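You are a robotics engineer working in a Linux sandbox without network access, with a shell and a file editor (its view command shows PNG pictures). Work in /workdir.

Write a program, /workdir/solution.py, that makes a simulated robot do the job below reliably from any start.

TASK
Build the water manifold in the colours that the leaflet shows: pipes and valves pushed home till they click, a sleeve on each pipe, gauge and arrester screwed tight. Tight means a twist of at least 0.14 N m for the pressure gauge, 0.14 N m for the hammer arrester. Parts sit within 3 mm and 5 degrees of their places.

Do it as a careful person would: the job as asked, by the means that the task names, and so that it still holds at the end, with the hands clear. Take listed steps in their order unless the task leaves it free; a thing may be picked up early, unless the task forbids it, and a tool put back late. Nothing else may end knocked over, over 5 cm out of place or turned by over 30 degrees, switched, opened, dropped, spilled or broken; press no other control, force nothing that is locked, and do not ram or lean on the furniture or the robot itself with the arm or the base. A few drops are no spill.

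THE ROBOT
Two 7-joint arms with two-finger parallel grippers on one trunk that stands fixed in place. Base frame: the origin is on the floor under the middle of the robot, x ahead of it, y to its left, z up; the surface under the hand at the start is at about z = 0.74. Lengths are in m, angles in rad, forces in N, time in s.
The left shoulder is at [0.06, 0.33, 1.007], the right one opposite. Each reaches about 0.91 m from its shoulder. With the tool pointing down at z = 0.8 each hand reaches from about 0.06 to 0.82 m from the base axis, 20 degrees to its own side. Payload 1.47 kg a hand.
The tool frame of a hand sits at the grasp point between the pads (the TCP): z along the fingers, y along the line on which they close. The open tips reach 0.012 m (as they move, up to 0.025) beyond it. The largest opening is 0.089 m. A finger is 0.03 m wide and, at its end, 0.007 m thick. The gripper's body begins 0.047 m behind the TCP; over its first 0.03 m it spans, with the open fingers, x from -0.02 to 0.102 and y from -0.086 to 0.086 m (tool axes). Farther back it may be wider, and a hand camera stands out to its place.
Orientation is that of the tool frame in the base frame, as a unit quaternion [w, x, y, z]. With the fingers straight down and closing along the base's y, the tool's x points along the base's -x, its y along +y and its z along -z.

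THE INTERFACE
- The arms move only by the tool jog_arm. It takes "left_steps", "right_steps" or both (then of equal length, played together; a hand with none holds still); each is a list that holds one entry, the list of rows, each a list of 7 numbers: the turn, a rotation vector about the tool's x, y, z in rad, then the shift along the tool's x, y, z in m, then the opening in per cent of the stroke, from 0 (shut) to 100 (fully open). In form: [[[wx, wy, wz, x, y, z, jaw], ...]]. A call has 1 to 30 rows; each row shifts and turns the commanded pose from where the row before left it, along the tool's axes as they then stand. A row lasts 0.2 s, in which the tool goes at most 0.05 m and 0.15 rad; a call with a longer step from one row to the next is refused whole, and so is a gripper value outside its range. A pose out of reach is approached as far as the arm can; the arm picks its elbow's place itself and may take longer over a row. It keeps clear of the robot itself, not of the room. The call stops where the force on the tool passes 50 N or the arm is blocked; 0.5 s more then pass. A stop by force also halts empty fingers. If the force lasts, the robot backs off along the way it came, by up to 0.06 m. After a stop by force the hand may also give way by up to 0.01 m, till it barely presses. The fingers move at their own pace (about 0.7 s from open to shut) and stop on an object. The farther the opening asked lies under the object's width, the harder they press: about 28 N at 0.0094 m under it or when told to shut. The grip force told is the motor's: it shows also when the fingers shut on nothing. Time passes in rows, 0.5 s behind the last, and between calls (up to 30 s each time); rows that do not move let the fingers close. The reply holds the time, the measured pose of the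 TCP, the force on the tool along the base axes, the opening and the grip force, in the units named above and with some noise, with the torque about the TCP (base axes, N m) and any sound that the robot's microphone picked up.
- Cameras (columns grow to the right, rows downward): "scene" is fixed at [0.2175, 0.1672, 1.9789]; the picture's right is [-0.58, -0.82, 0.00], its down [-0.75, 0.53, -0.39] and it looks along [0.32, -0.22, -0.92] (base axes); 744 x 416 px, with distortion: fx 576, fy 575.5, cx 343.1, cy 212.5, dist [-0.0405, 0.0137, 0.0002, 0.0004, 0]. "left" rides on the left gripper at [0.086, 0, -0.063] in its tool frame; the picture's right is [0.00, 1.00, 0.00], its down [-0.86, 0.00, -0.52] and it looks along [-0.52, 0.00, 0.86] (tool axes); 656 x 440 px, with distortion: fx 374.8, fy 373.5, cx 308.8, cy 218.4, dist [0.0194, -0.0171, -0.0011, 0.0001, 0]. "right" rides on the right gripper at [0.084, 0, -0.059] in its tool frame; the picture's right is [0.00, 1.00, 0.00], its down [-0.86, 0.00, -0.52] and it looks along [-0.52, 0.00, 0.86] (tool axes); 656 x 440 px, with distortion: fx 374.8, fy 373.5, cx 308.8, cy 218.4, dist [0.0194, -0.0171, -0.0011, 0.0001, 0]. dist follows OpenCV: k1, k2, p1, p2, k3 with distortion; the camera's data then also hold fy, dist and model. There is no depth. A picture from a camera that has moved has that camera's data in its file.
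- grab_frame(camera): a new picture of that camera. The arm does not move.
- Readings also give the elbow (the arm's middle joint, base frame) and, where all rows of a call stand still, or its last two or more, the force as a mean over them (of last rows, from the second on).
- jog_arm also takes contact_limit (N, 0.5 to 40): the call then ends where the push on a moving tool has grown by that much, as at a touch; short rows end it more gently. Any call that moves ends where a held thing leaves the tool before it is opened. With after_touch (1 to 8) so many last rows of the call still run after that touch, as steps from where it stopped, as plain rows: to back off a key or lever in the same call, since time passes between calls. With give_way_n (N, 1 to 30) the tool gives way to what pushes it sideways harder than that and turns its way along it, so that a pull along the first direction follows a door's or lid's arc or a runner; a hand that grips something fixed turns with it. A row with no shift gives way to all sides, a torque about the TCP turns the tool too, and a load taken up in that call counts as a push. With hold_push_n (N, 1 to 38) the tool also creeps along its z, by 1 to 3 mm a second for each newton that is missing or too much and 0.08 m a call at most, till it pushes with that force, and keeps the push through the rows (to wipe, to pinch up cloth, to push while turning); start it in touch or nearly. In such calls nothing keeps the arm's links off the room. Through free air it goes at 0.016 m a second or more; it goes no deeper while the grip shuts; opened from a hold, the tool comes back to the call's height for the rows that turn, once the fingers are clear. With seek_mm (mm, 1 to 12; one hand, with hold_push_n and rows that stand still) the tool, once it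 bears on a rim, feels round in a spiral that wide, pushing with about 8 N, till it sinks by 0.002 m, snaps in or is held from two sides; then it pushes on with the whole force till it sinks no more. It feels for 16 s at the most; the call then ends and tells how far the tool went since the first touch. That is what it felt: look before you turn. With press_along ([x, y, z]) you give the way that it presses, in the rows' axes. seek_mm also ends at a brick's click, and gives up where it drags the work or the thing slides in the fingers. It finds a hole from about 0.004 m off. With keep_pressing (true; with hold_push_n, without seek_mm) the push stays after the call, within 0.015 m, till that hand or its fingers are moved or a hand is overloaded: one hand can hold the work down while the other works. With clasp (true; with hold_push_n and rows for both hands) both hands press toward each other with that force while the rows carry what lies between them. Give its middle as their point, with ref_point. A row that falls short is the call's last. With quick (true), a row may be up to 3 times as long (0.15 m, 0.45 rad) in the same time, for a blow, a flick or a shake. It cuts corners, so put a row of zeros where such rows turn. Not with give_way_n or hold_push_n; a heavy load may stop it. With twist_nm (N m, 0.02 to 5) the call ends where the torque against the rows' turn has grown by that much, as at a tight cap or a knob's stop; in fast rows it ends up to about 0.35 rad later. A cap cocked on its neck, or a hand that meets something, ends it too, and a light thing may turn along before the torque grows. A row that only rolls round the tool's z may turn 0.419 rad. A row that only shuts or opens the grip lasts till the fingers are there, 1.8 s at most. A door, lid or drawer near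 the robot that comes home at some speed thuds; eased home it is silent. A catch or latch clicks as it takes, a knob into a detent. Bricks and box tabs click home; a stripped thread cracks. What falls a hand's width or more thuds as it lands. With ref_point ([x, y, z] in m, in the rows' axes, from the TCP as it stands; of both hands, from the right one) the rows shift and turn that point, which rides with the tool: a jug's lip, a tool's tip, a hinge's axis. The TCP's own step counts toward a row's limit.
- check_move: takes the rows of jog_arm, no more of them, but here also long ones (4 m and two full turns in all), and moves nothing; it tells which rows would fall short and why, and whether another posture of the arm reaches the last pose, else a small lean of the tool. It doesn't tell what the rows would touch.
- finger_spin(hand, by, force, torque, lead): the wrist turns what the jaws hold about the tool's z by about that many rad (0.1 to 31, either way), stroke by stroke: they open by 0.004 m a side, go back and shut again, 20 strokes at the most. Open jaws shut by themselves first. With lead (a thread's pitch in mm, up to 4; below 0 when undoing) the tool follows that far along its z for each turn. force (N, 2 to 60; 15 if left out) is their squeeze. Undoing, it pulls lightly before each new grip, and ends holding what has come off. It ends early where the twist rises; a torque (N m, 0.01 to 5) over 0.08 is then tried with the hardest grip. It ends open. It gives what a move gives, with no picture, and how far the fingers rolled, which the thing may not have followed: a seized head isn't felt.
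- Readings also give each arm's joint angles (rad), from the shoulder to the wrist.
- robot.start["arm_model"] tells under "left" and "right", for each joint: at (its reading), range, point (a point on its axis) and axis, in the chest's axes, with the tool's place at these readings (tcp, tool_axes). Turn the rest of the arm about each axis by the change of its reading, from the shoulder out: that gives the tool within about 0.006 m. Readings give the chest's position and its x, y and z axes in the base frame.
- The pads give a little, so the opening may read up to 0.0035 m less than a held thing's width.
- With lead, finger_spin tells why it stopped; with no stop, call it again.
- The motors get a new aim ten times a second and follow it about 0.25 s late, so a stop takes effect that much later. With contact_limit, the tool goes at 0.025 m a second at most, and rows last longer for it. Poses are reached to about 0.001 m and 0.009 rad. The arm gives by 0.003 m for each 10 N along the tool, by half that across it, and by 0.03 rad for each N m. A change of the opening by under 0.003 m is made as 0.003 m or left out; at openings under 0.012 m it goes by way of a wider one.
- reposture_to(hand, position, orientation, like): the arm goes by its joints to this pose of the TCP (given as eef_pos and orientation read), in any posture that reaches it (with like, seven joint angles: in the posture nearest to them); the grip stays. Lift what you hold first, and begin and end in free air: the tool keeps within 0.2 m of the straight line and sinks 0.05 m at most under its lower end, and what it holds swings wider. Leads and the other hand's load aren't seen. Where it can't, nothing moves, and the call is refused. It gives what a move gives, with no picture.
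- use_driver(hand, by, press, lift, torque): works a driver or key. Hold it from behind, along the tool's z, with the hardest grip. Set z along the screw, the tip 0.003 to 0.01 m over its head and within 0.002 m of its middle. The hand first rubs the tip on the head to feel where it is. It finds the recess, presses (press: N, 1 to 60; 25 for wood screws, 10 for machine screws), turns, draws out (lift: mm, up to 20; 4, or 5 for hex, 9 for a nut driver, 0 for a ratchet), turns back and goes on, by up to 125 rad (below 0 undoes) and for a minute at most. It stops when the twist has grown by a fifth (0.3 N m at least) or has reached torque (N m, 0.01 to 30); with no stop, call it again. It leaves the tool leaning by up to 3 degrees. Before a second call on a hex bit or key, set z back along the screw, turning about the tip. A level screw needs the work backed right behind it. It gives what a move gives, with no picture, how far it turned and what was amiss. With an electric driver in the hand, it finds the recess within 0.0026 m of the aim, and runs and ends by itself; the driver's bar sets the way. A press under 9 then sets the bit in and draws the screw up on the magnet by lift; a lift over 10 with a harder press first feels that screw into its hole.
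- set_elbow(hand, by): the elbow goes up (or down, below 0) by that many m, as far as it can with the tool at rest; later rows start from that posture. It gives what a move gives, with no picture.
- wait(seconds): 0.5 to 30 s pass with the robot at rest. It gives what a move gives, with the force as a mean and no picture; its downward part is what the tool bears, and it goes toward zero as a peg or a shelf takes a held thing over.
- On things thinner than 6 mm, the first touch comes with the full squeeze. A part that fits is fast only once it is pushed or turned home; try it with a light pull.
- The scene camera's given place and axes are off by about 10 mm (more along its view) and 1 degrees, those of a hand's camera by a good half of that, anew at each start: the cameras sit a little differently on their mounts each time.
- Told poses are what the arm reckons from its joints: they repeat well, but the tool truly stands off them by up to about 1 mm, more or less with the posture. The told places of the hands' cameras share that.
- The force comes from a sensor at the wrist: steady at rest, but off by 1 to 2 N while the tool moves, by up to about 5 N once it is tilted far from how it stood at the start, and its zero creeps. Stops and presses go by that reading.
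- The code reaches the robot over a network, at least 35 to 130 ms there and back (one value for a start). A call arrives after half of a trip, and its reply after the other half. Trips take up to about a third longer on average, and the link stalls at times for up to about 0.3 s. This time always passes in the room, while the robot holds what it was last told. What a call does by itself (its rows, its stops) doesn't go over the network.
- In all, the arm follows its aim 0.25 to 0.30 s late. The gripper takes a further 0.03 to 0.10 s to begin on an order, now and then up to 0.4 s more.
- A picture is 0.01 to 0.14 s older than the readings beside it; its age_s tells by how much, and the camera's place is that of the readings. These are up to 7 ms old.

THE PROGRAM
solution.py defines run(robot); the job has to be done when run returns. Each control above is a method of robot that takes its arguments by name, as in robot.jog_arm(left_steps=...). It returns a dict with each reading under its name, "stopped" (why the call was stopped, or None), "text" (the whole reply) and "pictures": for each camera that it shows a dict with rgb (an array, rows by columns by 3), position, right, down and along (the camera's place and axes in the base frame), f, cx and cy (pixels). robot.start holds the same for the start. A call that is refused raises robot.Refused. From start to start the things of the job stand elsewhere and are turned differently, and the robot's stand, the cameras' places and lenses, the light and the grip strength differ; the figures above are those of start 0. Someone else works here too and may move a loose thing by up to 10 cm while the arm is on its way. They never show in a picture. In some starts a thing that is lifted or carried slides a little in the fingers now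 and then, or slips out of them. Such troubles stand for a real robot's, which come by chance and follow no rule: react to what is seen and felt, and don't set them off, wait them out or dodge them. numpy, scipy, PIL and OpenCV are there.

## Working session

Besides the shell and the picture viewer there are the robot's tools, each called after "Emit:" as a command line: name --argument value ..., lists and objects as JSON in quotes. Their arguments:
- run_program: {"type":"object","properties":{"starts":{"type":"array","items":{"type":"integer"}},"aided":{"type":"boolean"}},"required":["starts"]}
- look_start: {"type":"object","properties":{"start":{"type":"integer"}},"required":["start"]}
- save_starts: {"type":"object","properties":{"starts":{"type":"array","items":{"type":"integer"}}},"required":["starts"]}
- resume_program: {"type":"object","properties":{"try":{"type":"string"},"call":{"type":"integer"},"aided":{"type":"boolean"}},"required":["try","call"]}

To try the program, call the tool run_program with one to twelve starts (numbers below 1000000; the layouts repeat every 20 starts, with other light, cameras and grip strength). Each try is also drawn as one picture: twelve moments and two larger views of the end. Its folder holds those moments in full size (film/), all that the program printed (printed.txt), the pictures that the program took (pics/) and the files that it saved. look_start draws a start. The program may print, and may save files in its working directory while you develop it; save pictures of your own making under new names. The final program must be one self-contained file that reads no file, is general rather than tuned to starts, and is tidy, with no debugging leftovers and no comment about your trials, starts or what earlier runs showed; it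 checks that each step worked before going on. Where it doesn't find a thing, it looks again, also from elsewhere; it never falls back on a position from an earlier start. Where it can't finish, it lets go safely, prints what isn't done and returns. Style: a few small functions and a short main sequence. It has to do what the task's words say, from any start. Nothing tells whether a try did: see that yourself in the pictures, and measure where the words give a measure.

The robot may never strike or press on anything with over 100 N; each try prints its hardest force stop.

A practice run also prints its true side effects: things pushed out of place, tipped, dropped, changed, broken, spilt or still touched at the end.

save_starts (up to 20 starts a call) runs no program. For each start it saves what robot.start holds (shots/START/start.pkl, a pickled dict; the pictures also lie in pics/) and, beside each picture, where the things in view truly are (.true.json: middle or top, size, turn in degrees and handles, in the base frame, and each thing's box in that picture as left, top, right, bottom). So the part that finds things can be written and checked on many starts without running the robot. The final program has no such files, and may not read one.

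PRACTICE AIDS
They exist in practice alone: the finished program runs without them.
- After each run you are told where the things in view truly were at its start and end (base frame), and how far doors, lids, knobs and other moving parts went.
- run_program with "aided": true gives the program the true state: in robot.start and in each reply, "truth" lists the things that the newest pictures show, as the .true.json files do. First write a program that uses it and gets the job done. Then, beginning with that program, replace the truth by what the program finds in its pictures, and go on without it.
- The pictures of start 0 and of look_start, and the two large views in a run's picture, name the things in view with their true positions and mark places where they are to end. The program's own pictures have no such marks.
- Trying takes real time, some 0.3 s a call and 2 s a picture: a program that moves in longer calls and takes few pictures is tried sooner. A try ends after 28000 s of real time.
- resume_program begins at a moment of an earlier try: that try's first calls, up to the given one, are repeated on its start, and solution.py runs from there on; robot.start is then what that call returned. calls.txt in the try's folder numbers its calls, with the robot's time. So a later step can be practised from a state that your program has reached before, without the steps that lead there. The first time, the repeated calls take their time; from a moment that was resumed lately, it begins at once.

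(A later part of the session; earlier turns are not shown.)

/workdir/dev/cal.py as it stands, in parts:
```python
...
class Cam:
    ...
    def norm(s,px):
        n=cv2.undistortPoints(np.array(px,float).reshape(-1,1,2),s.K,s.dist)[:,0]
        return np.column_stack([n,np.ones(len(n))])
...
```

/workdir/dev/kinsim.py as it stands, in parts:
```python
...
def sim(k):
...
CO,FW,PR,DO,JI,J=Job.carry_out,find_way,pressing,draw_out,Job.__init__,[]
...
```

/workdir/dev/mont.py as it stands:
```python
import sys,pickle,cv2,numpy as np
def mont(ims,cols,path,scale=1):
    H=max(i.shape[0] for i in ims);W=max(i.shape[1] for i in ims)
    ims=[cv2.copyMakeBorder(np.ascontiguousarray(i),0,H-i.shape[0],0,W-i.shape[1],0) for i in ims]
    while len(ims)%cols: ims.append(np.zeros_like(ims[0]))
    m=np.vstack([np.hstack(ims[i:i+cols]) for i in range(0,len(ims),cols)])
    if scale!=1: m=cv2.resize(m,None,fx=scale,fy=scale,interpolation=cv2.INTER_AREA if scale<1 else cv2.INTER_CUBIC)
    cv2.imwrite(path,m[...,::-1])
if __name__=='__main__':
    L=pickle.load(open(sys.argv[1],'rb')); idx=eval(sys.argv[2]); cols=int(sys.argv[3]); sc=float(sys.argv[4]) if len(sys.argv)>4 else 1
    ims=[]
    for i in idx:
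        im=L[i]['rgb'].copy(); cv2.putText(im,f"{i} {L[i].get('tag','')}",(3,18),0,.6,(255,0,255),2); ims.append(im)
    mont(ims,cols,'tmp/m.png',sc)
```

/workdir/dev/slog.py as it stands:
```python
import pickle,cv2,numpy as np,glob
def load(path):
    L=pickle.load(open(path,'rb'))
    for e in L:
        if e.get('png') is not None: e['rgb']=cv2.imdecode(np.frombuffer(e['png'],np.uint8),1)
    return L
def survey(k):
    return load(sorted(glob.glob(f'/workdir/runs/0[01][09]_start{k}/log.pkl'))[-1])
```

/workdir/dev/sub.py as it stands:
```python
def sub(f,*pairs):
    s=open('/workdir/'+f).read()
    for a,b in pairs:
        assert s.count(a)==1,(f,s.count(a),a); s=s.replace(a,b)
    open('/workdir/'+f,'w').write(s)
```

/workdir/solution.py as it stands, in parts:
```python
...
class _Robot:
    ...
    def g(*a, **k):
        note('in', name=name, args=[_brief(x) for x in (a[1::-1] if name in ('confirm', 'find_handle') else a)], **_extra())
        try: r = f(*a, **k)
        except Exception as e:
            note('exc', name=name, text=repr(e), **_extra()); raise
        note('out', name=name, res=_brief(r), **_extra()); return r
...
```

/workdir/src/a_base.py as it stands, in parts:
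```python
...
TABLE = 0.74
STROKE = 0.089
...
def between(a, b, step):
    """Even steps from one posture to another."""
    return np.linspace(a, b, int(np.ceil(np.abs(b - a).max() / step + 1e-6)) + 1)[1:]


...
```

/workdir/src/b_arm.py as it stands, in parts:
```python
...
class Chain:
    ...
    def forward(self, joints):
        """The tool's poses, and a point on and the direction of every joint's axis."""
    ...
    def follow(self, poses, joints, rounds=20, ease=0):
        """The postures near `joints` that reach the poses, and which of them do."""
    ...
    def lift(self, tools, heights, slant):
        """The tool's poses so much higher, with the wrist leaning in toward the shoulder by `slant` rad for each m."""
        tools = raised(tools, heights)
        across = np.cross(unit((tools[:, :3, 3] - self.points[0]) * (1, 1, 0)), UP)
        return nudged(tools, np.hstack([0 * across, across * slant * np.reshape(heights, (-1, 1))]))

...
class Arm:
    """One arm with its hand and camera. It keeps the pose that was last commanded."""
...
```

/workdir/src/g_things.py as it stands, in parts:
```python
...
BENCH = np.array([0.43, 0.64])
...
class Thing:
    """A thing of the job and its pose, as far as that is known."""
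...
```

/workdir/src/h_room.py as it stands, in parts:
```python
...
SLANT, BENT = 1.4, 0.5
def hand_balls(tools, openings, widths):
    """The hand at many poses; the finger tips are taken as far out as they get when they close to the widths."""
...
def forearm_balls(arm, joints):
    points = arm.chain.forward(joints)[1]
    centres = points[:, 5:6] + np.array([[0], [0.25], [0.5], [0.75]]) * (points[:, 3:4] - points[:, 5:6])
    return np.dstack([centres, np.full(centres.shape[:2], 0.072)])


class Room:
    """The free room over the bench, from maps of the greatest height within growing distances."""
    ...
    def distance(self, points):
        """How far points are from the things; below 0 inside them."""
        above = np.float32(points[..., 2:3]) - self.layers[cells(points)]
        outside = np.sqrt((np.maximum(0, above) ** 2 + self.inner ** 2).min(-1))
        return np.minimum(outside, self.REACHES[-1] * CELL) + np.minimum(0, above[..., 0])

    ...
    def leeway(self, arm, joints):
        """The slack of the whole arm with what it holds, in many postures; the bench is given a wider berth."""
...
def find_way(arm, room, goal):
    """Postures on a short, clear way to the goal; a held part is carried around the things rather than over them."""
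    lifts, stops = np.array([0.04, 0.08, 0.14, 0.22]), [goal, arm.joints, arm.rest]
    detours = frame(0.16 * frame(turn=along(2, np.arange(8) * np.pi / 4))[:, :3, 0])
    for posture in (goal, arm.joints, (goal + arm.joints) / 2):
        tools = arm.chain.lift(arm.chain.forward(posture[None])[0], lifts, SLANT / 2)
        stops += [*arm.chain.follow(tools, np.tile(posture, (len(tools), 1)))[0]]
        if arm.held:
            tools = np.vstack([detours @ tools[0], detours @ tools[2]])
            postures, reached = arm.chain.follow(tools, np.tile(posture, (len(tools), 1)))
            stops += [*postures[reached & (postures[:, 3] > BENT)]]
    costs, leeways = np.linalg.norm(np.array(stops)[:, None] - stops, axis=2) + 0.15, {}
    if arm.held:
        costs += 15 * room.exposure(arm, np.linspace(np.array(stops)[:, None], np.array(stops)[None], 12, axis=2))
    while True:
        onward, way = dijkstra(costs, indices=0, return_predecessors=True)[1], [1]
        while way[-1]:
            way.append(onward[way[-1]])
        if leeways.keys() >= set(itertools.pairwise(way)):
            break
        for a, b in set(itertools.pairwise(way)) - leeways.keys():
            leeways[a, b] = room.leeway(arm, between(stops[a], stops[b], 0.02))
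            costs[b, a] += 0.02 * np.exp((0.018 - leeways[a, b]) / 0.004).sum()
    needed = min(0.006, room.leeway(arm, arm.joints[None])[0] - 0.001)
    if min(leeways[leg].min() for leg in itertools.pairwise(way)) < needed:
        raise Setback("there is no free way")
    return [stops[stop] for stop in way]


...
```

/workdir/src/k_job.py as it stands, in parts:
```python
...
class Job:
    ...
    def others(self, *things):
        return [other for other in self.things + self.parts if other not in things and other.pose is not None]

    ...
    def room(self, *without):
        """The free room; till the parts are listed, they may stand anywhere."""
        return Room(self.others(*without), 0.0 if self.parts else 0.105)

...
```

```bash
cd /workdir; cat src/j_skills.py src/k_job.py
```

```text
# ---------------------------------------------------------------- handling one part

LIKELY = 0.42


def confirm(thing, picture, trust):
    """Checks that a part is where it is thought to be; tells by how much its pose had to be changed."""
    before = thing.pose
    ways_up = [before, before @ OVER] if thing.kind == "pipe" and before[2, 3] < TABLE + 0.05 else [before]
    play = np.diag([0.003, 0.003, 0, 0, 0, 0.05 * (abs(before[2, 2]) < 0.97)])
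    pose, likeness = max((settle(thing.shape, pose, [picture], play) for pose in ways_up), key=lambda fit: fit[1])
    if likeness < LIKELY - trust:
        raise Setback("it is not where it was")
    thing.pose = pose if likeness > LIKELY else before
    thing.check_cap([picture], 0.7)
    return np.abs(carry(thing.pose, thing.shape.corners) - carry(before, thing.shape.corners)).max()


def find_handle(valve, picture):
    """Sees in a picture from above which way the handle of a standing valve points; tells whether it shows."""
    shape = handle_shape(valve.colour)
    pose, likeness = settle(shape, valve.pose, [picture], np.diag([0, 0, 0, 0, 0, 0.2]))
    (gain,), (seen,) = support(shape, pose[None], [picture])
    shows = likeness + gain / (seen + 1) > LIKELY
    valve.pose = pose if shows else valve.pose
    return shows


def measure_grip(arm, picture):
    """Sees how the part sits in the fingers, where it may have slid or swung; tells whether that could be made out."""
    thing, (x, y, z) = arm.held, picture.tool[:3, :3].T
    expected = picture.tool @ np.linalg.inv(arm.grip)
    lever = expected[:3, 3] - carry(picture.tool, along(2, [0.016]))[0]
    play = np.array([[*0.0015 * x, 0, 0, 0], [*0.0004 * y, 0, 0, 0], [*0.001 * z, 0, 0, 0],
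                     [*0.01 * np.cross(y, lever), *0.01 * y], np.zeros(6), np.zeros(6)])
    firm = settle(thing.shape, expected, [picture], play)
    slid = settle(thing.shape, expected, [picture], play * np.array([[3], [1], [4], [6], [0], [0]]))
    pose, likeness = slid if slid[1] > firm[1] + 0.1 else firm
    thing.pose = pose if likeness > LIKELY else expected
    arm.grip = np.linalg.inv(thing.pose) @ picture.tool
    picture.account_for(thing)
    return likeness > LIKELY


def take(thing, move, others, trust):
    """Looks at a part and grips it, unless it lies otherwise than the move was planned for."""
    arm = move.arm
    arm.set_jaw(STROKE)
    planned = thing.pose
    hover(arm, Room([*others, thing]), planned @ move.grip, move.pick, 0.06)
    if confirm(thing, arm.look(others), trust) > 0.006:
        return False
    arm.jaw = move.opening
    arm.move(thing.pose @ np.linalg.inv(planned) @ arm.aim, pause=4)
    if not arm.feel_down(thing.pose @ move.grip, slowly=0):
        raise Setback("the fingers met something")
    arm.set_jaw(0)
    if not move.width - 0.005 < arm.opening < move.width + 0.004:
        arm.set_jaw(move.opening)
        raise Setback("the fingers did not close on it")
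    arm.held, arm.grip = thing, np.linalg.inv(thing.pose) @ arm.pose
    return True


def let_go(arm, others):
    thing, arm.held = arm.held, None
    thing.pose = arm.pose @ np.linalg.inv(arm.grip)
    arm.set_jaw(min(STROKE, arm.opening + RELEASE))
    rise(arm, Room([*others, thing]), 0.06)
    arm.set_jaw(STROKE)


def set_down(move, others):
    """Puts the held part on the bench."""
    arm, thing, room = move.arm, move.arm.held, Room(others)
    rise(arm, room, 0.02)
    hover(arm, room, move.place @ arm.grip, move.put, 0.015)
    measure_grip(arm, arm.look(others))
    arm.feel_down(raised(move.place @ arm.grip, -0.012), slowly=0.018)
    let_go(arm, others)
    thing.pose = frame((*thing.pose[:2, 3], move.place[2, 3]), turn_of(move.place))


def sight_socket(arm, posture, room, others):
    """Looks at the held part and, past it, at its socket."""
    thing = arm.held
    tool = seat(thing, FITS[thing.kind][0]) @ arm.grip
    hover(arm, room, frame(-0.03 * unit(tool[:3, 0] * (1, 1, 0))) @ tool, posture, 0.015)
    picture = arm.look(others)
    made_out = measure_grip(arm, picture)
    pose, likeness = settle(thing.socket.shape, thing.socket.pose, [picture], np.diag([0.0012, 0.0012, 0, 0, 0, 0]))
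    if likeness > LIKELY:
        thing.socket.pose = pose
    return made_out


def insert(move, others, trust):
    """Lowers the held part into its socket as far as it goes freely."""
    arm, thing, room = move.arm, move.arm.held, Room(others)
    mouth, bottom, _ = FITS[thing.kind]
    thing.home[:3, :3] = move.place[:3, :3]
    rise(arm, room, 0.02)
    if not sight_socket(arm, move.put, room, others) and not trust:
        raise Setback("it sits badly in the fingers")
    tool = seat(thing, mouth) @ arm.grip
    inside = raised(tool, max(bottom - mouth, -0.008))
    hover(arm, room, tool, move.put, 0.012)
    arm.feel_down(inside)
    if arm.pose[2, 3] > inside[2, 3] + 0.0025:
        arm.seek_hole()
    if arm.pose[2, 3] > inside[2, 3] + 0.0025:
        raise Setback("it does not go into its socket")
    arm.feel_down(raised(arm.aim, min(0, tool[2, 3] + bottom - mouth - arm.aim[2, 3])), slowly=0)


def screw_tight(arm):
    """Turns the held part in, stroke by stroke; tells whether it got tight."""
    thing, arm.held = arm.held, None
    for _ in range(4):
        arm.call("finger_spin", hand=arm.hand, by=31, lead=1.41, torque=0.22)
        if "rose to the torque" in arm.told or "shut on nothing" in arm.told:
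            break
    arm.aim, arm.jaw, arm.held = arm.pose, arm.opening, thing
    return "rose to the torque" in arm.told


def fit(move, others, trust):
    """Puts the held part into its socket and lets go. Pipes and valves then still have to be pressed home."""
    arm, thing = move.arm, move.arm.held
    arm.told = ""
    if not is_lodged(thing) or abs(askew(thing)) > 30 * RAD:
        insert(move, others, trust)
    elif not arm.move(nudged(thing.pose, np.append([0] * 5, -askew(thing))) @ arm.grip, pause=2, contact_limit=8):
        raise Setback("it can't be turned")
    tight = thing.kind in SCREWED and screw_tight(arm)
    let_go(arm, others)
    thing.pose = seat(thing, FITS[thing.kind][2])
    if thing.kind not in SCREWED:
        confirm(thing, arm.look(others), trust)
    elif not tight:
        raise Setback("it did not get tight")
    thing.fitted = tight or "snap" in arm.told


def is_lodged(thing):
    """Whether a part stands in its socket, if perhaps not yet fast."""
    return thing.is_due() and standing(thing, thing.pose) and gap(thing.pose, seat(thing, FITS[thing.kind][2])) < 0.006


def askew(thing):
    """By how much a valve's handle is turned away from the front; other parts may be turned any way."""
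    return heading((np.linalg.inv(thing.home) @ thing.pose)[:3, 0]) * (thing.kind == "valve")


def pressing(arms, room, points):
    """The cost, arm, tool's pose and posture with which the shut finger tips best stand on each of the points."""
    yaw, lean = (grid.ravel() for grid in np.meshgrid(np.arange(0, 360, 15) * RAD, np.array([0, 12, 24, -12]) * RAD))
    tips = frame(np.column_stack([0.015 * np.sign(lean), 0 * lean, 0 * lean - finger_reach(0)]))
    tools, choices = [leaning(yaw, lean, point) @ tips for point in points], []
    for arm in arms:
        costs, postures = zip(*(room.rate(arm, poses, 0, 0) for poses in tools))
        costs = np.max(costs, axis=0) + 10 * np.abs(lean) + 0.3 * np.linalg.norm(postures[0] - arm.joints, axis=1)
        choices += [(costs.min(), arm, tools[0][costs.argmin()], postures[0][costs.argmin()])]
    return min(choices, key=lambda choice: choice[0])


def touch(arm, room, tool, posture):
    """Sets the shut finger tips on a part; gives the pose from which they came down."""
    hover(arm, room, tool, posture, 0.02)
    above, arm.told = arm.aim, ""
    arm.set_jaw(0)
    if arm.feel_down(raised(tool, -0.005)) or gap(arm.pose, tool) > 0.006:
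        raise Setback("the fingers did not meet its top")
    return above


def press_home(arm, room, tool, posture):
    above = touch(arm, room, tool, posture)
    arm.bear_down(45)
    arm.move(above, 0.01)
    if "snap" not in arm.told:
        raise Setback("it did not click")


def draw_out(arm, room, tool, posture, shift):
    """Slides a part that can't be gripped over the bench, with the finger tips on top of it."""
    touch(arm, room, tool, posture)
    arm.bear_down(6)
    arm.move(frame(shift) @ arm.aim, 0.004, contact_limit=20)
    rise(arm, room, 0.06)


# ---------------------------------------------------------------- the leaflet

# In the leaflet's drawing of the finished manifold (half mm to the right and up): its left, right, lowest and
# highest corner, and the sleeves on each bar from the inlet end on.
CORNERS = np.array([(62, 68, 1), (261, 86, 1), (233, 36, 1), (124, 186, 1)])
SLEEVES = {"red": ((123, 135, 1), (153.5, 129, 1), (184, 123, 1)),
           "blue": ((107.5, 109, 1), (138.5, 103.5, 1), (169.5, 97.5, 1))}
HUES = {"red": -3, "orange": 17, "yellow": 45, "green": 130, "blue": 222}


def read_sleeves(picture, leaflet):
    """The colours of the sleeves on each bar, or None where the picture doesn't show the drawing well."""
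    face = np.dstack(np.broadcast_arrays(*on_leaflet(*np.meshgrid(np.arange(-80, 80, 0.5), np.arange(-5, 110, 0.5)))))
    pixels = np.float32(picture.project(carry(leaflet.pose, face / 1000))[0])
    sheet = cv2.remap(np.float32(picture.rgb) + 1, pixels, None, cv2.INTER_LINEAR, borderMode=cv2.BORDER_REPLICATE)
    sheet = cv2.cvtColor(np.float32(cv2.blur(sheet, (3, 3)) / np.percentile(sheet, 75, axis=(0, 1))), cv2.COLOR_RGB2HSV)
    ink = cv2.morphologyEx(np.uint8((sheet[..., 1] > 0.25) | (sheet[..., 2] < 0.55)), cv2.MORPH_OPEN, np.ones((3, 3)))
    blots = cv2.connectedComponents(ink)[1]
    drawing = np.argwhere(blots == blots[76, 160])[:, ::-1]
    corners = [drawing[np.argsort(drawing @ way)[-6:]].mean(0) for way in ((-1, -0.5), (1, 0.3), (0.3, -1), (0, 1))]
    warp, misses = np.linalg.lstsq(CORNERS, corners, rcond=None)[:2]
    if misses.sum() > 6 or np.abs(warp[:2] - np.eye(2)).max() > 0.12:
        return None

    def colour(spot):
        hue, saturation, _ = sheet[tuple(np.int32(np.round(spot @ warp))[::-1])]
        return min(HUES, key=lambda name: abs((hue - HUES[name] + 180) % 360 - 180)) if saturation > 0.18 else "white"

    return {bar: [colour(spot) for spot in spots] for bar, spots in SLEEVES.items()}


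def list_parts(board, sleeves):
    """The parts in the leaflet's order, each with its socket and the part that has to be there before it."""
    def part(kind, colour, socket, needs=None):
        thing = Thing(kind, colour)
        thing.home, thing.socket, thing.needs = board.pose.copy(), socket, needs
        return thing

    def on_board(kind, bar, y):
        return Thing(kind, bar if kind == "port" else None, board.pose @ frame((BARS[bar] / 1000, y / 1000, 0)))

    gauge = part("gauge", None, on_board("thread", "blue", THREAD))
    arrester = part("arrester", None, on_board("thread", "red", THREAD), gauge)
    pipes = [part("pipe", bar, on_board("port", bar, y)) for bar in BARS for y in PORTS]
    stubs = [Thing("pipe", pipe.colour, seat(pipe, FITS["pipe"][2])) for pipe in pipes]
    rings = [part("sleeve", *facts) for facts in zip(sleeves["red"] + sleeves["blue"], stubs, pipes)]
    valves = [part("valve", stub.colour, stub, ring) for stub, ring in zip(stubs, rings)]
    return [gauge, arrester, *pipes, *rings, *valves]


# ---------------------------------------------------------------- the job

# Views of the left half of the bench: the point looked at (x, y), the tool's yaw and lean (degrees).
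VIEWS = np.array([(0.45, 0.38, 0, 25), (0.76, 0.38, 0, 38), (0.74, 0.10, -25, 45), (0.48, 0.08, -70, 31),
                  (0.52, 0.22, 40, 3), (0.66, 0.28, 20, 60)])
PLAINEST_FIRST = ("board", "leaflet", "rack", "pipe", "gauge", "arrester", "valve", "sleeve")


def viewing(target, yaw, lean, distance):
    """The tool's poses from which its camera sees the target a little above the picture's middle."""
    return leaning(yaw, lean, target) @ frame((-0.086, 0, 0.063) - np.multiply.outer(distance, unit([-0.39, 0, 0.92])))


class Job:
    """The arms, what is known of the bench, and the steps of the job."""

    def __init__(self, robot):
        self.arms = [Arm(robot, hand) for hand in ("left", "right")]
        self.board, self.leaflet, self.rack = self.things = [Thing(kind) for kind in PLAINEST_FIRST[:3]]
        self.parts, self.pictures = [], []
        self.upset, self.setbacks = True, 0

    def others(self, *things):
        return [other for other in self.things + self.parts if other not in things and other.pose is not None]

    @property
    def trust(self):
        """How much less likeness will do in a picture, once a step has had several setbacks."""
        return 0.1 * min(self.setbacks // 2, 3)

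    def room(self, *without):
        """The free room; till the parts are listed, they may stand anywhere."""
        return Room(self.others(*without), 0.0 if self.parts else 0.105)

    def park(self, but=None):
        for arm in self.arms:
            if arm is not but and np.abs(arm.joints - arm.rest).max() > 0.05:
                travel(arm, self.room(arm.held), arm.rest)

    def photograph(self):
        """Takes pictures of the whole bench, each time from somewhat other places."""
        scatter, self.pictures, room = bool(self.pictures) * np.array([0.04, 0.05, 25, 8]), [], self.room()
        for arm in self.arms:
            self.park(but=arm)
            arm.set_jaw(STROKE)
            views = VIEWS + scatter * DICE.uniform(-1, 1, VIEWS.shape)
            x, y, yaw, lean = (views * (1, arm.side, arm.side * RAD, RAD)).T
            postures, strain = arm.chain.solve(viewing(np.column_stack([x, y, 0 * x + TABLE]), yaw, lean, 0.42))
            own = []
            for posture in postures[np.isfinite(strain) & (room.leeway(arm, postures) > 0.015)]:
                travel(arm, room, posture)
                own.append(arm.look())
            if arm.bench_colour is None:
                calibrate(arm, own)
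            self.pictures += own

    def seek(self, things):
        """Finds things in the newest pictures. Board, leaflet and rack are otherwise taken to be where they were."""
        things = sorted(things, key=lambda thing: (PLAINEST_FIRST.index(thing.kind), thing.colour == "white"))
        before = [thing.pose for thing in things]
        for thing in things:
            thing.pose = None
        for thing, pose in zip(things, before):
            locate(thing, self.pictures, self.others(thing))
            if thing.pose is None and thing in self.things:
                thing.pose = pose

    def survey(self):
        """Seeks whatever is missing or is no longer where it was."""
        self.photograph()
        self.seek([thing for thing in self.things + self.parts
                   if thing.pose is None or (not thing.fitted and thing.match(self.pictures) < 0.1)])

    def close_ups(self, target, yaws, leans, distances, things=()):
        """Pictures of a point, one after the other, from the nearest and handiest of the views given."""
        room, views = self.room(), []
        for arm in self.arms:
            costs, postures = room.rate(arm, viewing(target, yaws, leans, distances), STROKE, STROKE)
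            costs += 10 * distances + 0.3 * np.linalg.norm(postures - arm.joints, axis=1)
            costs[room.leeway(arm, postures) < 0.015] = np.inf
            views += [(cost, arm, posture) for cost, posture in zip(costs, postures) if np.isfinite(cost)]
        for _, arm, posture in sorted(views, key=lambda view: view[0])[:6]:
            self.park(but=arm)
            arm.set_jaw(STROKE)
            travel(arm, room, posture)
            yield arm.look(things)

    def read_leaflet(self):
        """Reads the sleeves' colours from close by, till two views agree."""
        target, readings = carry(self.leaflet.pose, np.array([on_leaflet(0, 50)]) / 1000)[0], []
        for picture in self.close_ups(target, *DICE.uniform((-0.5, 0.9, 0.22), (0.5, 1.15, 0.34), (60, 3)).T):
            reading = read_sleeves(picture, self.leaflet)
            if reading and reading in readings:
                return reading
            readings.append(reading)
        self.leaflet.pose = None
        raise Setback("the leaflet could not be read")

    def sight_handle(self, valve):
        """Looks at a standing valve from above, for the way that its handle points."""
        target = carry(valve.pose, np.array([[-0.0245, 0, 0.018]]))[0]
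        views = DICE.uniform((-1.6, 0.36, 0.16), (1.6, 0.44, 0.2), (60, 3)).T
        for picture in self.close_ups(target, *views, self.others(valve)):
            confirm(valve, picture, self.trust)
            if find_handle(valve, picture):
                return
        raise Setback("its handle was not found")

    def take_stock(self):
        """Lists and finds the parts, and gives those that are alike to their sockets from left to right."""
        if any(thing.pose is None for thing in self.things):
            raise Setback("board, leaflet or rack not found")
        self.parts = list_parts(self.board, self.read_leaflet())
        self.seek(self.parts)
        for sort in {(part.kind, part.colour) for part in self.parts}:
            alike = [part for part in self.parts if (part.kind, part.colour) == sort and part.pose is not None]
            poses = sorted((part.pose for part in alike), key=lambda pose: pose[1, 3])
            for part, pose in zip(sorted(alike, key=lambda part: part.socket.pose[1, 3]), poses):
                part.pose = pose

    def planner(self, part, things):
        return Planner(self.arms, part, Room(things), 0.3 * self.setbacks)

    def hemmed_in_later(self, part):
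        """Whether the parts that are fitted before it will make it much harder to take."""
        earlier = self.parts[:self.parts.index(part)]
        fitted = [Thing(other.kind, other.colour, seat(other, FITS[other.kind][2])) for other in earlier]
        now, later = (self.planner(part, things).ease_of_taking(part.pose)
                      for things in (self.others(part), self.others(part, *earlier) + fitted))
        return later > min(now + 0.7, 2.5)

    def next_move(self, part, may_fit):
        """The next move for the part, or else one that takes a neighbour out of its way."""
        near = sorted((other for other in self.others() if other in self.parts and not other.fitted
                       and gap(other.pose, part.pose) < 0.13), key=lambda other: gap(other.pose, part.pose))
        for thing in near:
            move = self.planner(thing, self.others(thing)).plan(thing.pose, may_fit=may_fit and thing is part)
            if np.isfinite(move.cost):
                return thing, move
            if thing is part and np.isinf(self.planner(part, self.others(*near)).ease_of_taking(part.pose)):
                break
        return part, None

    def slide_free(self, part):
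        """Slides a part along itself to where a hand can take it."""
        planner, best = self.planner(part, self.others(part)), (np.inf,)
        for distance, turn in itertools.product((0.03, 0.06, 0.09, 0.12), np.arange(0, 360, 45) * RAD):
            shift = frame(turn=(heading(part.pose[:3, 2]) + turn) * UP)[:3, 0] * distance
            shifts = np.linspace(0, 1, 9)[:, None] * shift
            swept = planner.room.distance(carry(frame(shifts) @ part.pose, part.shape.skin[0][::5, :3])).min(1)
            if np.all(swept >= min(swept[0], 0)) and inset(part.top + shift, planner.room.middle) > 0.1:
                cost, *choice = pressing(self.arms, planner.room, part.top + shifts)
                cost += planner.ease_of_taking(frame(shift) @ part.pose) + 5 * distance + 3 * abs(np.sin(turn))
                best = min(best, (cost, *choice, shift), key=lambda option: option[0])
        if np.isinf(best[0]):
            raise Setback("no hand can take it")
        _, arm, tool, posture, shift = best
        self.park(but=arm)
        draw_out(arm, self.room(), tool, posture, shift)
        part.pose = None
        self.survey()

    def carry_out(self, thing, move):
        """Takes a part and puts it into its socket or on the bench; tells whether it was taken."""
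        others = self.others(thing)
        self.park(but=move.arm)
        if not take(thing, move, others, self.trust):
            return False
        if move.final:
            fit(move, others, self.trust)
        else:
            set_down(move, others)
            confirm(thing, move.arm.look(others), self.trust)
        return True

    def finish(self, part):
        """Makes a part that stands in its socket click home."""
        if part.kind != "sleeve":
            cost, arm, tool, posture = pressing(self.arms, self.room(part), [part.top])
            if np.isinf(cost):
                raise Setback("no hand can press it")
            self.park(but=arm)
            press_home(arm, self.room(), tool, posture)
        part.pose, part.fitted = seat(part, FITS[part.kind][2]), True

    def work_on(self, part, may_fit=True):
        """Fits a part, or only moves it to a free spot."""
        try:
            for _ in range(12):
                if part.pose is None:
                    raise Setback("it was not found")
                if is_lodged(part) and part.kind == "valve":
                    self.sight_handle(part)
                if is_lodged(part) and part.kind not in SCREWED and abs(askew(part)) < 2.5 * RAD:
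                    return self.finish(part)
                thing, move = self.next_move(part, may_fit)
                if move is None:
                    self.slide_free(part)
                elif self.carry_out(thing, move) and thing is part and (part.fitted or not may_fit):
                    return
            raise Setback("it takes too many moves")
        except Setback:
            part.pose = None
            raise

    def empty_hands(self):
        """Lifts the hands clear and puts down what they hold."""
        for arm in self.arms:
            others = self.others(arm.held)
            rise(arm, Room(others))
            if arm.held:
                set_down(self.planner(arm.held, others).put_aside(arm), others)

    def lower_and_open(self):
        """Lowers whatever could not be put aside till it rests, and lets go."""
        for arm in self.arms:
            if arm.held:
                arm.feel_down(raised(arm.aim, TABLE - arm.aim[2, 3]), slowly=0)
                let_go(arm, self.others(arm.held))

    def attempt(self, name, step, *arguments, tries=12):
        """Does a step; after each setback it empties the hands, looks at the whole bench and begins anew."""
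        for self.setbacks in range(tries):
            try:
                if self.upset:
                    self.empty_hands()
                    self.survey()
                    self.upset = False
                return step(*arguments)
            except Setback as setback:
                self.upset = True
                print(f"{name}: {setback}")

    def withdraw(self):
        """Leaves the hands empty and clear of the work."""
        for step, tries in ((self.empty_hands, 1), (self.lower_and_open, 1), (self.park, 3)):
            self.upset = False
            self.attempt("withdrawing", step, tries=tries)


def run(robot):
    job = Job(robot)
    job.attempt("taking stock", job.take_stock)
    for part in job.parts:
        if part.pose is not None and job.hemmed_in_later(part):
            job.attempt(part, job.work_on, part, False, tries=3)
    for part in job.parts:
        if part.is_due():
            job.attempt(part, job.work_on, part)
    job.withdraw()
    missing = [str(part) for part in job.parts if not part.fitted] if job.parts else ["any part"]
    print("Not fitted: " + ", ".join(missing) if missing else "The manifold is built.")
```

```bash
cd /workdir; cat dev/kinsim.py; cat dev/t_log.py; cat dev/build.py; cat dev/lv.py
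```

```text
"""whole flow on a kinematic fake robot (no pictures)"""
from sv import *
import sys
import sv; G=vars(sv)
class Bot:
    class Refused(Exception): pass
    def __init__(s,k):
        s.start=pickle.load(open(f'/workdir/shots/{k}/start.pkl','rb')); s.start.setdefault('stopped',None); s.start.setdefault('text','')
        s.ch={h:Chain(s.start,h) for h in('left','right')}; s.q={h:np.array(s.start[h+'_joint angles']) for h in s.ch}; s.op={h:.089 for h in s.ch}; s.width=0; s.n=0; s.short=[]
    def rep(s,text='',stopped=None):
        s.n+=1; r=dict(stopped=stopped,text=text)
        for h in s.ch:
            T=s.ch[h].forward(s.q[h][None])[0][0]; x,y,z,w=Rotation.from_matrix(T[:3,:3]).as_quat()
            r.update({h+'_orientation':[w,x,y,z],h+'_eef_pos':T[:3,3],h+'_joint angles':s.q[h],h+'_wrist_force':[0,0,0],h+'_opening':s.op[h]})
        return r
    def jog_arm(s,left_steps=None,right_steps=None,**o):
        h='left' if left_steps else 'right'; T=s.ch[h].forward(s.q[h][None])[0][0]
        rows=(left_steps or right_steps)[0]; assert len(rows)<=30
        for r in rows:
            assert np.linalg.norm(r[:3])<=.15 and np.linalg.norm(r[3:6])<=.05
            T=T@frame(r[3:6],r[:3])
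        if np.any(np.array(rows)[:,:6]):
            q,ok=s.ch[h].follow(T[None],s.q[h][None],30); s.q[h]=q[0]
            if not ok[0]: s.short.append(T[:3,3])
        s.op[h]=max(rows[-1][6]*.00089,s.width)
        shut=bool(s.op[h]==0)
        return s.rep('snap'*shut,'touch' if shut and o.get('contact_limit')==3 else None)
    def reposture_to(s,hand,like,**k): s.q[hand]=np.array(like); return s.rep()
    def finger_spin(s,**k): return s.rep('rose to the torque')
def lean_of(T): return np.degrees(np.arctan2(T[2,0],-T[2,2]))
def say(t,m):
    a,b=t.pose@m.grip,m.place@m.grip
    return f"{t.kind[0]}{m.arm.hand[0].upper()}{'F' if m.final else 'S' if abs(m.place[2,2])>.9 else 'L'}({lean_of(a):.0f},{lean_of(b):.0f}){m.cost:.1f}"
def sim(k):
    bot=Bot(k); F=found(k); out=[]; t0=time.time(); TR=Room(found(k)); worst=[9,9]; EX=np.zeros(3); TRK=[]
    def locate_(thing,*a,**kw):
        f=next((f for f in F if (f.kind,f.colour)==(thing.kind,thing.colour)),None)
        if f is None: raise SystemError('lost '+str(thing))
        F.remove(f); thing.pose=f.pose
    def co(s,t,m):
        out.append(say(t,m)); bot.width=m.width-.001; r=CO(s,t,m); bot.width=0; return r
    def fw(arm,room,goal):
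        way=FW(arm,room,goal); Q=np.vstack([between(*l,.02) for l in itertools.pairwise(way)])
        worst[0]=min(worst[0],room.leeway(arm,Q).min())
        if arm.held and arm.held.kind=='valve':
            P=(arm.chain.forward(np.vstack([arm.joints,Q]))[0]@np.linalg.inv(arm.grip))[:,:3,3]; TRK.append(P); b=J[0].board.pose[:3,3]; d=np.linalg.norm(np.diff(P,axis=0),axis=1)
            EX[0]+=d.sum(); EX[1]+=d[(abs(P[1:,0]-b[0])<.04)&(abs(P[1:,1]-b[1])<.17)].sum(); EX[2]+=d[(abs(P[1:,0]-b[0])<.08)&(abs(P[1:,1]-b[1])<.19)].sum()
        if not out: worst[1]=min(worst[1],TR.leeway(arm,Q).min())
        return way
    def pr(*a):
        r=PR(*a); len(a[2])==1 and out.append(f"{r[1].hand[0]}{lean_of(r[2]):.0f}"); return r
    def do(arm,room,tool,posture,shift):
        out.append(f'DRAW{np.round(shift,2)}'); t=min(J[0].parts,key=lambda t:np.linalg.norm(t.pose[:2,3]-tool[:2,3])); F.append(Thing(t.kind,t.colour,frame(shift)@t.pose)); DO(arm,room,tool,posture,shift)
    G.update(draw_out=do,locate=locate_,calibrate=lambda *a:0,confirm=lambda *a,**k:0,measure_grip=lambda *a,**k:True,settle=lambda sh,p,*a,**k:(p,1),find_handle=lambda *a:True,find_way=fw,pressing=pr,
             read_sleeves=lambda *a:{'red':['white','yellow','green'],'blue':['white','green','orange']},print=lambda *a:out.append('**'+' '.join(a)+'**'))
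    Arm.look=lambda *s:None; Thing.match=lambda *a:1; Job.carry_out=co
    try: run(bot)
    except SystemError as e: out.append(str(e))
    finally: pickle.dump((TRK,relief(J[0].others())),open(f'/workdir/tmp/trk{k}.pkl','wb')); sys.stdout.write(f"{k} EX {EX} {time.time()-t0:.0f}s calls {bot.n} leeway {np.round(worst,3)*1000} short {np.round(bot.short,2).tolist()} "+' '.join(out).replace('-0','0')+'\n'); sys.stdout.flush()
CO,FW,PR,DO,JI,J=Job.carry_out,find_way,pressing,draw_out,Job.__init__,[]
def ji(s,r): JI(s,r); J[:]=[s]
Job.__init__=ji
if __name__=='__main__':
    for k in eval(sys.argv[1]): sim(k)
import pickle, resource, time, traceback
_JOB, _N, _F = [], [0, 0.0, 0, 0], []
_CAP = 14
def _state():
    return [(t.kind, t.colour, None if t.pose is None else t.pose.copy(), t.fitted) for t in _JOB[0].things+_JOB[0].parts] if _JOB else []
def note(what, **k):
    if not _F: _F.append(open('log.pkl', 'wb'))
    pickle.dump(dict(what=what, n=_N[0], t=_N[1], **k), _F[0]); _F[0].flush(); _N[3] += 1
class _Robot:
    def __init__(s, r): s.r, s.start, s.Refused = r, r.start, r.Refused
    def __getattr__(s, name):
        def f(**k):
            try: rep = getattr(s.r, name)(**k)
            except s.r.Refused as e:
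                _N[0] += 1; note('refused', name=name, args=k, text=str(e)); raise
            _N[0] += 1; _N[1] = rep.get('time', _N[1])
            note('call', name=name, args=k, rep={a: b for a, b in rep.items() if a != 'pictures'})
            return rep
        return f
_P = Picture.__init__
def _pi(s, shot, arm):
    _P(s, shot, arm); s.no = _N[3]
    note('pic', shot=dict(shot, rgb=None), png=cv2.imencode('.png', shot['rgb'])[1].tobytes(), pose=arm.pose, opening=arm.opening, hand=arm.hand)
Picture.__init__ = _pi
_J = Job.__init__
def _ji(s, robot): _J(s, robot); _JOB[:] = [s]
Job.__init__ = _ji
def _brief(x):
    if isinstance(x, Thing): return str(x)
    if isinstance(x, Arm): return x.hand
    if isinstance(x, Picture): return x.arm.hand
    if isinstance(x, Move): return x._replace(arm=x.arm and x.arm.hand)._asdict()
    if isinstance(x, (np.ndarray, float, int, bool, str, dict, np.floating, np.bool_)) or x is None: return x
    if isinstance(x, tuple): return [_brief(y) for y in x]
    return type(x).__name__
def _extra():
    j = _JOB[0]
    return dict(state=_state(), arms={a.hand: dict(grip=a.grip, held=a.held and (j.things+j.parts).index(a.held), pose=a.pose, mount=a.mount_error, bench=a.bench_colour) for a in j.arms},
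                sockets=[p.socket.pose.copy() for p in j.parts], cpu=time.process_time())
def _wrap(f, name):
    def g(*a, **k):
        note('in', name=name, args=[_brief(x) for x in (a[1::-1] if name in ('confirm', 'find_handle') else a)], **_extra())
        try: r = f(*a, **k)
        except Exception as e:
            note('exc', name=name, text=repr(e), **_extra()); raise
        note('out', name=name, res=_brief(r), **_extra()); return r
    return g
for _n in 'confirm find_handle measure_grip take let_go set_down sight_socket insert screw_tight fit touch press_home draw_out'.split():
    if _n in globals(): globals()[_n] = _wrap(globals()[_n], _n)
for _n in 'survey sight_handle read_leaflet next_move empty_hands finish slide_free work_on'.split():
    if hasattr(Job, _n): setattr(Job, _n, _wrap(getattr(Job, _n), _n))
_S = Job.survey
def _sv(s):
    _N[2] += 1
    if _N[2] > _CAP: raise SystemError('too many surveys')
    return _S(s)
Job.survey = _sv
_set = settle
def settle(shape, pose, pictures, play):
    r = _set(shape, pose, pictures, play); note('settle', a=pose, b=r[0], like=r[1], play=play); return r
_run = run
def run(robot):
    note('start', rep={a: b for a, b in robot.start.items() if a != 'pictures'})
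    try: _run(_Robot(robot))
    except Exception: print(traceback.format_exc()[-900:])
    finally:
        note('end', rss=resource.getrusage(0).ru_maxrss, **_extra()); _F[0].close()
import sys,glob
src=''.join(open(f).read() for f in sorted(glob.glob('/workdir/src/*.py')))
for t in sys.argv[1:]: src+='\n'+open(f'/workdir/dev/{t}.py').read()
open('/workdir/solution.py','w').write(src)
"""log viewer: python3 lv.py RUN START [from to] """
from sv import *
import sys,re
np.set_printoptions(precision=3,suppress=True,linewidth=220)
class Log:
    def __init__(s,run,k):
        f=open(f'/workdir/runs/{int(run):03d}_start{k}/log.pkl','rb'); s.L=pickle.load(f); s.k=k
        if isinstance(s.L,dict):
            s.L=[s.L]
            try:
                while True: s.L.append(pickle.load(f))
            except (EOFError,pickle.UnpicklingError): pass
    def ctx(s,i): return next(e for e in s.L[i:] if 'arms' in e and e['arms'][s.L[i].get('hand','left')]['bench'] is not None)
    def pic(s,i):
        e=s.L[i]; a=s.ctx(i)['arms'][e['hand']]
        arm=types.SimpleNamespace(hand=e['hand'],mount_error=a['mount'],bench_colour=a['bench'],held=None,pose=e['pose'],opening=e['opening'])
        return Picture(dict(e['shot'],rgb=cv2.imdecode(np.frombuffer(e['png'],np.uint8),1)),arm)
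    def things(s,i):
        e=next(e for e in s.L[i:] if 'state' in e); T=[]
        for k,c,p,f in e['state']: T.append(Thing(k,c,p)); T[-1].fitted=f
        return T
    def pics(s,a=0,b=None): return [i for i,e in enumerate(s.L) if e['what']=='pic' and a<=e['n']<=(b or 1e9)]
    def truth(s,i):
        for e in s.L[i::-1]:
            if e['what']=='call' and e['name']=='grab_frame': return e['rep'].get('truth')
    def show(s,a=0,b=1e9,calls=True):
        for i,e in enumerate(s.L):
            if not a<=e['n']<=b: continue
            w=e['what']
            if w=='call' and calls and e['name']!='grab_frame':
                A,r=e['args'],e['rep']; h=A.get('hand') or ('left' if 'left_steps' in A else 'right')
                o={k:v for k,v in A.items() if k not in('hand','left_steps','right_steps','position','orientation','like','press_along')}
                x=''
                if e['name']=='jog_arm':
                    R=np.array(A[h+'_steps'][0]); x=f"{len(R)}r {np.round(R[:,3:6].sum(0)*1000,1)}"
                    if not R[:,:6].any() and not o and r['stopped'] is None and s.L[i+1].get('name')=='grab_frame': continue
                q=r[h+'_orientation']; M=Rotation.from_quat([*q[1:],q[0]]).as_matrix()
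                t=' | '.join(l for l in r['text'].split('\n') if not re.match(r'(time|left.|right.|chest|picture|stops so|stopped: None)',l))[:160]
                print(e['n'],f"{e['t']:.0f}s",h[0],e['name'][:3],x,o or '',np.round(np.array(r[h+'_eef_pos'])*1000,1),f"y{np.degrees(np.arctan2(-M[0,1],M[1,1])):.0f} l{np.degrees(np.arctan2(M[2,0],-M[2,2])):.0f}",'F',np.round(r[h+'_wrist_force'],0),f"o{r[h+'_opening']*1000:.1f}",t)
            elif w=='pic' and calls: print(e['n'],'  PIC',i)
            elif w=='refused': print(e['n'],'REFUSED',e['text'][:200])
            elif w=='exc' and e['name'] not in('fit','insert','sight_socket'): print(e['n'],'  EXC',e['name'],e['text'])
            elif w=='in' and e['name']=='work_on': print(e['n'],'=====',e['args'][1:])
            elif w=='out' and e['name']=='next_move':
                t,m=e['res']; print(e['n'],'--',t,'NO MOVE') if m is None else print(e['n'],'--',t,m['arm'],'final' if m['final'] else f"stop {m['place'][:3,3]} z{m['place'][2,2]:.1f}",f"cost {m['cost']:.1f} w {m['width']*1000:.1f} op {m['opening']*1000:.1f} grip",np.round(m['grip'][:3,3]*1000),np.round(m['grip'][:3,2],2))
            elif w=='settle' and calls: print(e['n'],'    settle %.2f'%e['like'],np.round((e['b']-e['a'])[:3,3]*1000,1))
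            elif w=='out' and e['name'] in(*['confirm']*calls,'read_leaflet','screw_tight','finish'): print(e['n'],'  ',e['name'],e['res'])
    def view(s,idx,cols=2,scale=1,over=True,path='/workdir/tmp/m.png'):
        ims=[]
        for i in idx:
            p=s.pic(i); im=draw(p,s.things(i) if over else []); cv2.putText(im,f"{i} n{s.L[i]['n']}",(3,18),0,.6,(255,0,255),2); ims.append(im)
        mont(ims,cols,path,scale)
if __name__=='__main__':
    a=sys.argv; g=Log(a[1],a[2])
    g.show(int(a[3]),int(a[4])) if len(a)>3 else g.show(calls=False)
```

```bash
cd /workdir/dev; cat sv.py; cat > x.py <<'EOF'
import kinsim
from kinsim import *
FW0=kinsim.FW
def fw(arm,room,goal):
    try: return FW0(arm,room,goal)
    except Setback:
        pickle.dump(dict(hand=arm.hand,joints=arm.joints,goal=goal,held=arm.held and (arm.held.kind,arm.held.colour),grip=arm.grip,opening=arm.opening,things=[(t.kind,t.colour,t.pose) for t in J[0].others(arm.held)]),open('/workdir/tmp/nw.pkl','wb'))
        print('NOWAY',arm.hand,arm.held,arm.pose[:3,3],arm.chain.forward(goal[None])[0][0,:3,3],room.leeway(arm,np.array([arm.joints,goal])))
        raise
kinsim.FW=fw
sim(5)
EOF
OMP_NUM_THREADS=1 python3 x.py 2>&1 | tail
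```

```text
import glob,types,pickle,os,json,time
from slog import *
exec(''.join(open(f).read() for f in sorted(glob.glob('/workdir/src/*.py'))))
np.set_printoptions(precision=2,suppress=True,linewidth=200)
def pics(k,cal=True,L=None):
    L=L or survey(k); arms={h:types.SimpleNamespace(hand=h,mount_error=np.zeros(6),bench_colour=None,held=None) for h in('left','right')}; P=[]
    for e in L:
        a=arms[e['hand']]; a.pose=e['pose']; a.opening=e['opening']; P.append(Picture(e,a))
    if cal:
        C=pickle.load(open('/workdir/tmp/cal.pkl','rb'))
        for h in arms:
            arms[h].mount_error=C[k,h]
            arms[h].bench_colour=np.median(np.vstack([p.rgb[:280:4,::4].reshape(-1,3) for p in P[:12] if p.arm.hand==h]),0)
    return arms,P
def truth(k): return json.load(open(f'/workdir/shots/{k}/pics/000_scene.true.json'))['things']
from mont import mont
def overlay(p,things,centre,r,s=400,gain=True):
    (px,),(d,)=p.project(np.array([centre])); h=r*375/d; k=s/2/h
    M=np.array([[1/k,0,px[0]-h],[0,1/k,px[1]-h]])
    im=cv2.warpAffine(p.rgb,M,(s,s),flags=cv2.INTER_CUBIC|cv2.WARP_INVERSE_MAP)
    im=np.clip(im/p.arm.bench_colour*(180,170,155),0,255).astype(np.uint8)
    for sh,T in things:
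        pts,dirs,m=sh.outline((np.linalg.inv(T)@p.camera)[:3,3])
        if not len(pts): continue
        for u in (p.project(carry(T,pts))[0]-px+h)*k: cv2.circle(im,(int(u[0]*16),int(u[1]*16)),16,(0,255,255),-1,cv2.LINE_AA,4)
    return im
def old(run):
    L=pickle.load(open(f'/workdir/runs/{run}_start0/log.pkl','rb'))
    for e in L: e['pose']=frame(e['p'],turn_of(np.array(e['R']))); e['opening']=e['open']
    arms,P0=pics(0); P=[]
    for e in L:
        a=arms[e['hand']]; a.pose=e['pose']; a.opening=e['opening']; P.append(Picture(e,a)); P[-1].tag=e.get('tag','')
    return P
COL=np.array([(255,0,0),(255,140,0),(150,70,30),(160,140,0),(255,255,0),(0,200,0),(0,60,255),(255,255,255),(170,170,220),(60,0,90),(230,190,150),(60,60,60),(0,0,0)],np.uint8)
def labels(p):
    e=p.evidence[:-1]; l=COL[e.argmax(0)]; l[e.max(0)<=0]=(110,110,110); l[p.depth<.13]//=2; return l
def draw(p,things,k=1):
    im=cv2.resize(p.rgb,None,fx=k,fy=k,interpolation=2)
    for t in things:
        if t.pose is None: continue
        pts,dirs,m=t.shape.outline((np.linalg.inv(t.pose)@p.camera)[:3,3])
        if len(pts):
            for u in (p.project(carry(t.pose,pts))[0]+.5)*k-.5:
                if abs(u).max()<3000: cv2.circle(im,(int(u[0]*16),int(u[1]*16)),8,(0,255,255),-1,cv2.LINE_AA,4)
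    return im
def found(k): return [Thing(*f) for f in pickle.load(open(f'/workdir/tmp/found{k}.pkl','rb'))]
NOWAY right None [ 0.33 -0.48  1.1 ] [ 0.65 -0.48  0.83] [0.03 0.01]
5 EX [5.21 0.46 0.86] 72s calls 617 leeway [14. 17.] short [] sLS(10,10)1.9 gLL(-30,60)4.1 gRS(-30,60)2.1 gRF(0,0)0.3 aLS(45,-45)2.6 aRF(0,0)0.2 pLF(-10,-10)0.3 l0 pLF(0,0)0.3 l0 pLF(0,0)0.1 l0 pLF(0,0)0.1 l0 pLF(0,0)0.1 l0 pLF(0,0)0.0 l0 sLF(0,0)0.6 sRF(20,20)1.2 sRF(10,10)0.8 sLF(10,10)0.8 sLF(0,0)0.6 sLF(0,0)0.7 vLL(10,10)5.4 vRS(-30,60)2.2 vLF(0,0)0.3 l0 vLS(-30,60)2.5 vLF(0,0)0.6 l0 vRS(-30,60)2.4 vLF(10,10)0.6 l12 vRS(-30,60)2.3 vLF(0,0)0.3 l0 vRS(-30,60)2.4 vLF(0,0)0.4 l0 vRS(-30,60)2.4 **blue valve: there is no free way** lost blue valve
```

```bash
cd /workdir/dev; cat > x.py <<'EOF'
from sv import *
np.set_printoptions(precision=3)
D=pickle.load(open('/workdir/tmp/nw.pkl','rb'))
start=pickle.load(open('/workdir/shots/5/start.pkl','rb')); start.setdefault('stopped',None); start.setdefault('text','')
arm=Arm(types.SimpleNamespace(start=start),'right'); arm.joints=D['joints']; arm.opening=D['opening']
T=[Thing(*t) for t in D['things']]; room=Room(T); g=D['goal']
print(room.middle, g, arm.chain.forward(g[None])[0][0], room.leeway(arm,g[None]))
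for t in T:
    if t.pose[1,3]<-.3: print(t,t.pose[:3,3])
tools=arm.chain.forward(g[None])[0]
b=np.hstack([hand_balls(tools,STROKE,.02),forearm_balls(arm,g[None])])[0]
walls=(BENCH+(room.middle-b[:,:2])*(1,-1)).min(-1)-b[:,3]; print(walls.min(),b[walls.argmin()]); print((room.distance(b)-b[:,3]).min(), (b[:,2]-b[:,3]).min()-TABLE)
print(room.leeway(arm,between(arm.joints,g,.05))*1000)
for h in (.04,.08,.14,.22):
    t=arm.chain.lift(tools,h,SLANT/2); q,ok=arm.chain.follow(t,g[None]); print(h,ok,room.leeway(arm,between(q[0],g,.02))*1000, (room.leeway(arm,between(arm.joints,q[0],.02))*1000).min())
EOF
OMP_NUM_THREADS=1 python3 x.py 2>&1 | tail -40
```

```text
[0.639 0.04 ] [-0.063  0.59  -0.034  1.701 -0.669  0.876 -1.294] [[-0.067  0.997  0.038  0.654]
 [ 0.863  0.077 -0.499 -0.475]
 [-0.5    0.    -0.866  0.83 ]
 [ 0.     0.     0.     1.   ]] [0.015]
blue valve [ 0.662 -0.482  0.753]
0.09462138019910071 [ 0.604 -0.505  0.816  0.001]
0.02700000000000001 0.05971281182662369
[22.787 16.408 10.625  5.481  1.018 -2.724 -5.708 -7.898 -9.264 -9.777 -9.411 -8.147 -5.968 -2.861  1.181  6.16  12.075 18.917 24.121 27.    27.    27.    27.    27.    26.658 22.863 18.952 14.928]
0.04 [ True] [22.182 19.771 17.353 14.928] -6.474557922936607
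0.08 [ True] [27.    27.    27.    24.637 22.217 19.792 17.362 14.928] -3.4155643858843057
0.14 [ True] [27.    27.    27.    27.    27.    27.    27.    26.287 23.45  20.61  17.769 14.928] 0.5857895705561065
0.22 [ True] [27.    27.    27.    27.    27.    27.    27.    27.    27.    27.    27.    27.    24.928 21.586 18.252 14.928] 4.665000689577537
```

```bash
cd /workdir/dev; python3 - <<'EOF'
from sub import sub
import os; os.chdir('/workdir')
sub('src/h_room.py',
("""        tools = arm.chain.lift(arm.chain.forward(posture[None])[0], lifts, SLANT / 2)
        stops += [*arm.chain.follow(tools, np.tile(posture, (len(tools), 1)))[0]]
        if arm.held:
            tools = np.vstack([detours @ tools[0], detours @ tools[2]])
            postures, reached = arm.chain.follow(tools, np.tile(posture, (len(tools), 1)))
            stops += [*postures[reached & (postures[:, 3] > BENT)]]
    costs, leeways = np.linalg.norm(np.array(stops)[:, None] - stops, axis=2) + 0.15, {}
""","""        tools = arm.chain.lift(arm.chain.forward(posture[None])[0], lifts, SLANT / 2)
        tools = np.vstack([tools, detours @ tools[0], detours @ tools[2]])
        postures, reached = arm.chain.follow(tools, np.tile(posture, (len(tools), 1)))
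        stops += [*postures[(reached & (postures[:, 3] > BENT)) | (np.arange(len(tools)) < len(lifts))]]
    needed = min(0.006, room.leeway(arm, arm.joints[None])[0] - 0.001)
    costs, leeways = np.linalg.norm(np.array(stops)[:, None] - stops, axis=2) + 0.15, {}
"""),
("""            costs[b, a] += 0.02 * np.exp((0.018 - leeways[a, b]) / 0.004).sum()
    needed = min(0.006, room.leeway(arm, arm.joints[None])[0] - 0.001)
""","""            costs[b, a] += 0.02 * np.exp((0.018 - leeways[a, b]) / 0.004).sum() + 100 * (leeways[a, b].min() < needed)
"""))
EOF
export OMP_NUM_THREADS=1; (python3 kinsim.py "[5,8,12,2]" > ../tmp/k1.txt 2>&1 &  python3 kinsim.py "[9,15,19,7]" > ../tmp/k2.txt 2>&1; wait); cut -c1-110 ../tmp/k1.txt ../tmp/k2.txt; grep -o '\*\*.*' ../tmp/k1.txt ../tmp/k2.txt | cut -c1-200
```

```text
5 EX [6.3  0.46 0.89] 84s calls 639 leeway [14. 27.] short [] sLS(10,10)1.9 gLL(-30,60)4.1 gRS(-30,60)2.1 gRF(
8 EX [6.96 0.71 1.35] 54s calls 588 leeway [12. 27.] short [] sLS(10,10)1.8 gLF(0,0)0.1 aLS(30,-60)2.4 aRF(0,0
12 EX [6.8  0.68 1.35] 61s calls 612 leeway [12. 27.] short [] gLS(45,-45)2.7 gRF(0,0)0.0 aLL(20,20)3.4 aRS(-3
2 EX [7.05 0.45 0.82] 69s calls 636 leeway [12. 27.] short [] gRL(-30,60)3.6 gRS(-30,60)1.8 gRF(0,0)0.0 aLL(-1
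9 EX [6.52 0.39 0.83] 78s calls 606 leeway [14. 27.] short [] vRL(30,30)4.3 gLF(0,0)0.3 aLS(-30,60)3.6 aRF(0,0
15 EX [7.86 0.57 1.04] 98s calls 658 leeway [12. 27.] short [] DRAW[0.02 0.02 0.  ] vLL(30,31)4.6 gLF(0,0)0.0 
19 EX [8.4  0.77 1.12] 83s calls 638 leeway [14. 27.] short [] gLS(-10,42)1.7 gRF(0,0)0.0 aLL(0,0)3.2 aRS(-30,
7 EX [7.4  0.35 0.76] 109s calls 675 leeway [13. 27.] short [] gLS(0,0)1.3 gRF(0,0)0.0 aLS(45,-45)3.0 aRF(0,0)
../tmp/k1.txt:**The manifold is built.**
../tmp/k1.txt:**The manifold is built.**
../tmp/k1.txt:**The manifold is built.**
../tmp/k1.txt:**The manifold is built.**
../tmp/k2.txt:**The manifold is built.**
../tmp/k2.txt:**The manifold is built.**
../tmp/k2.txt:**The manifold is built.**
../tmp/k2.txt:**The manifold is built.**
```

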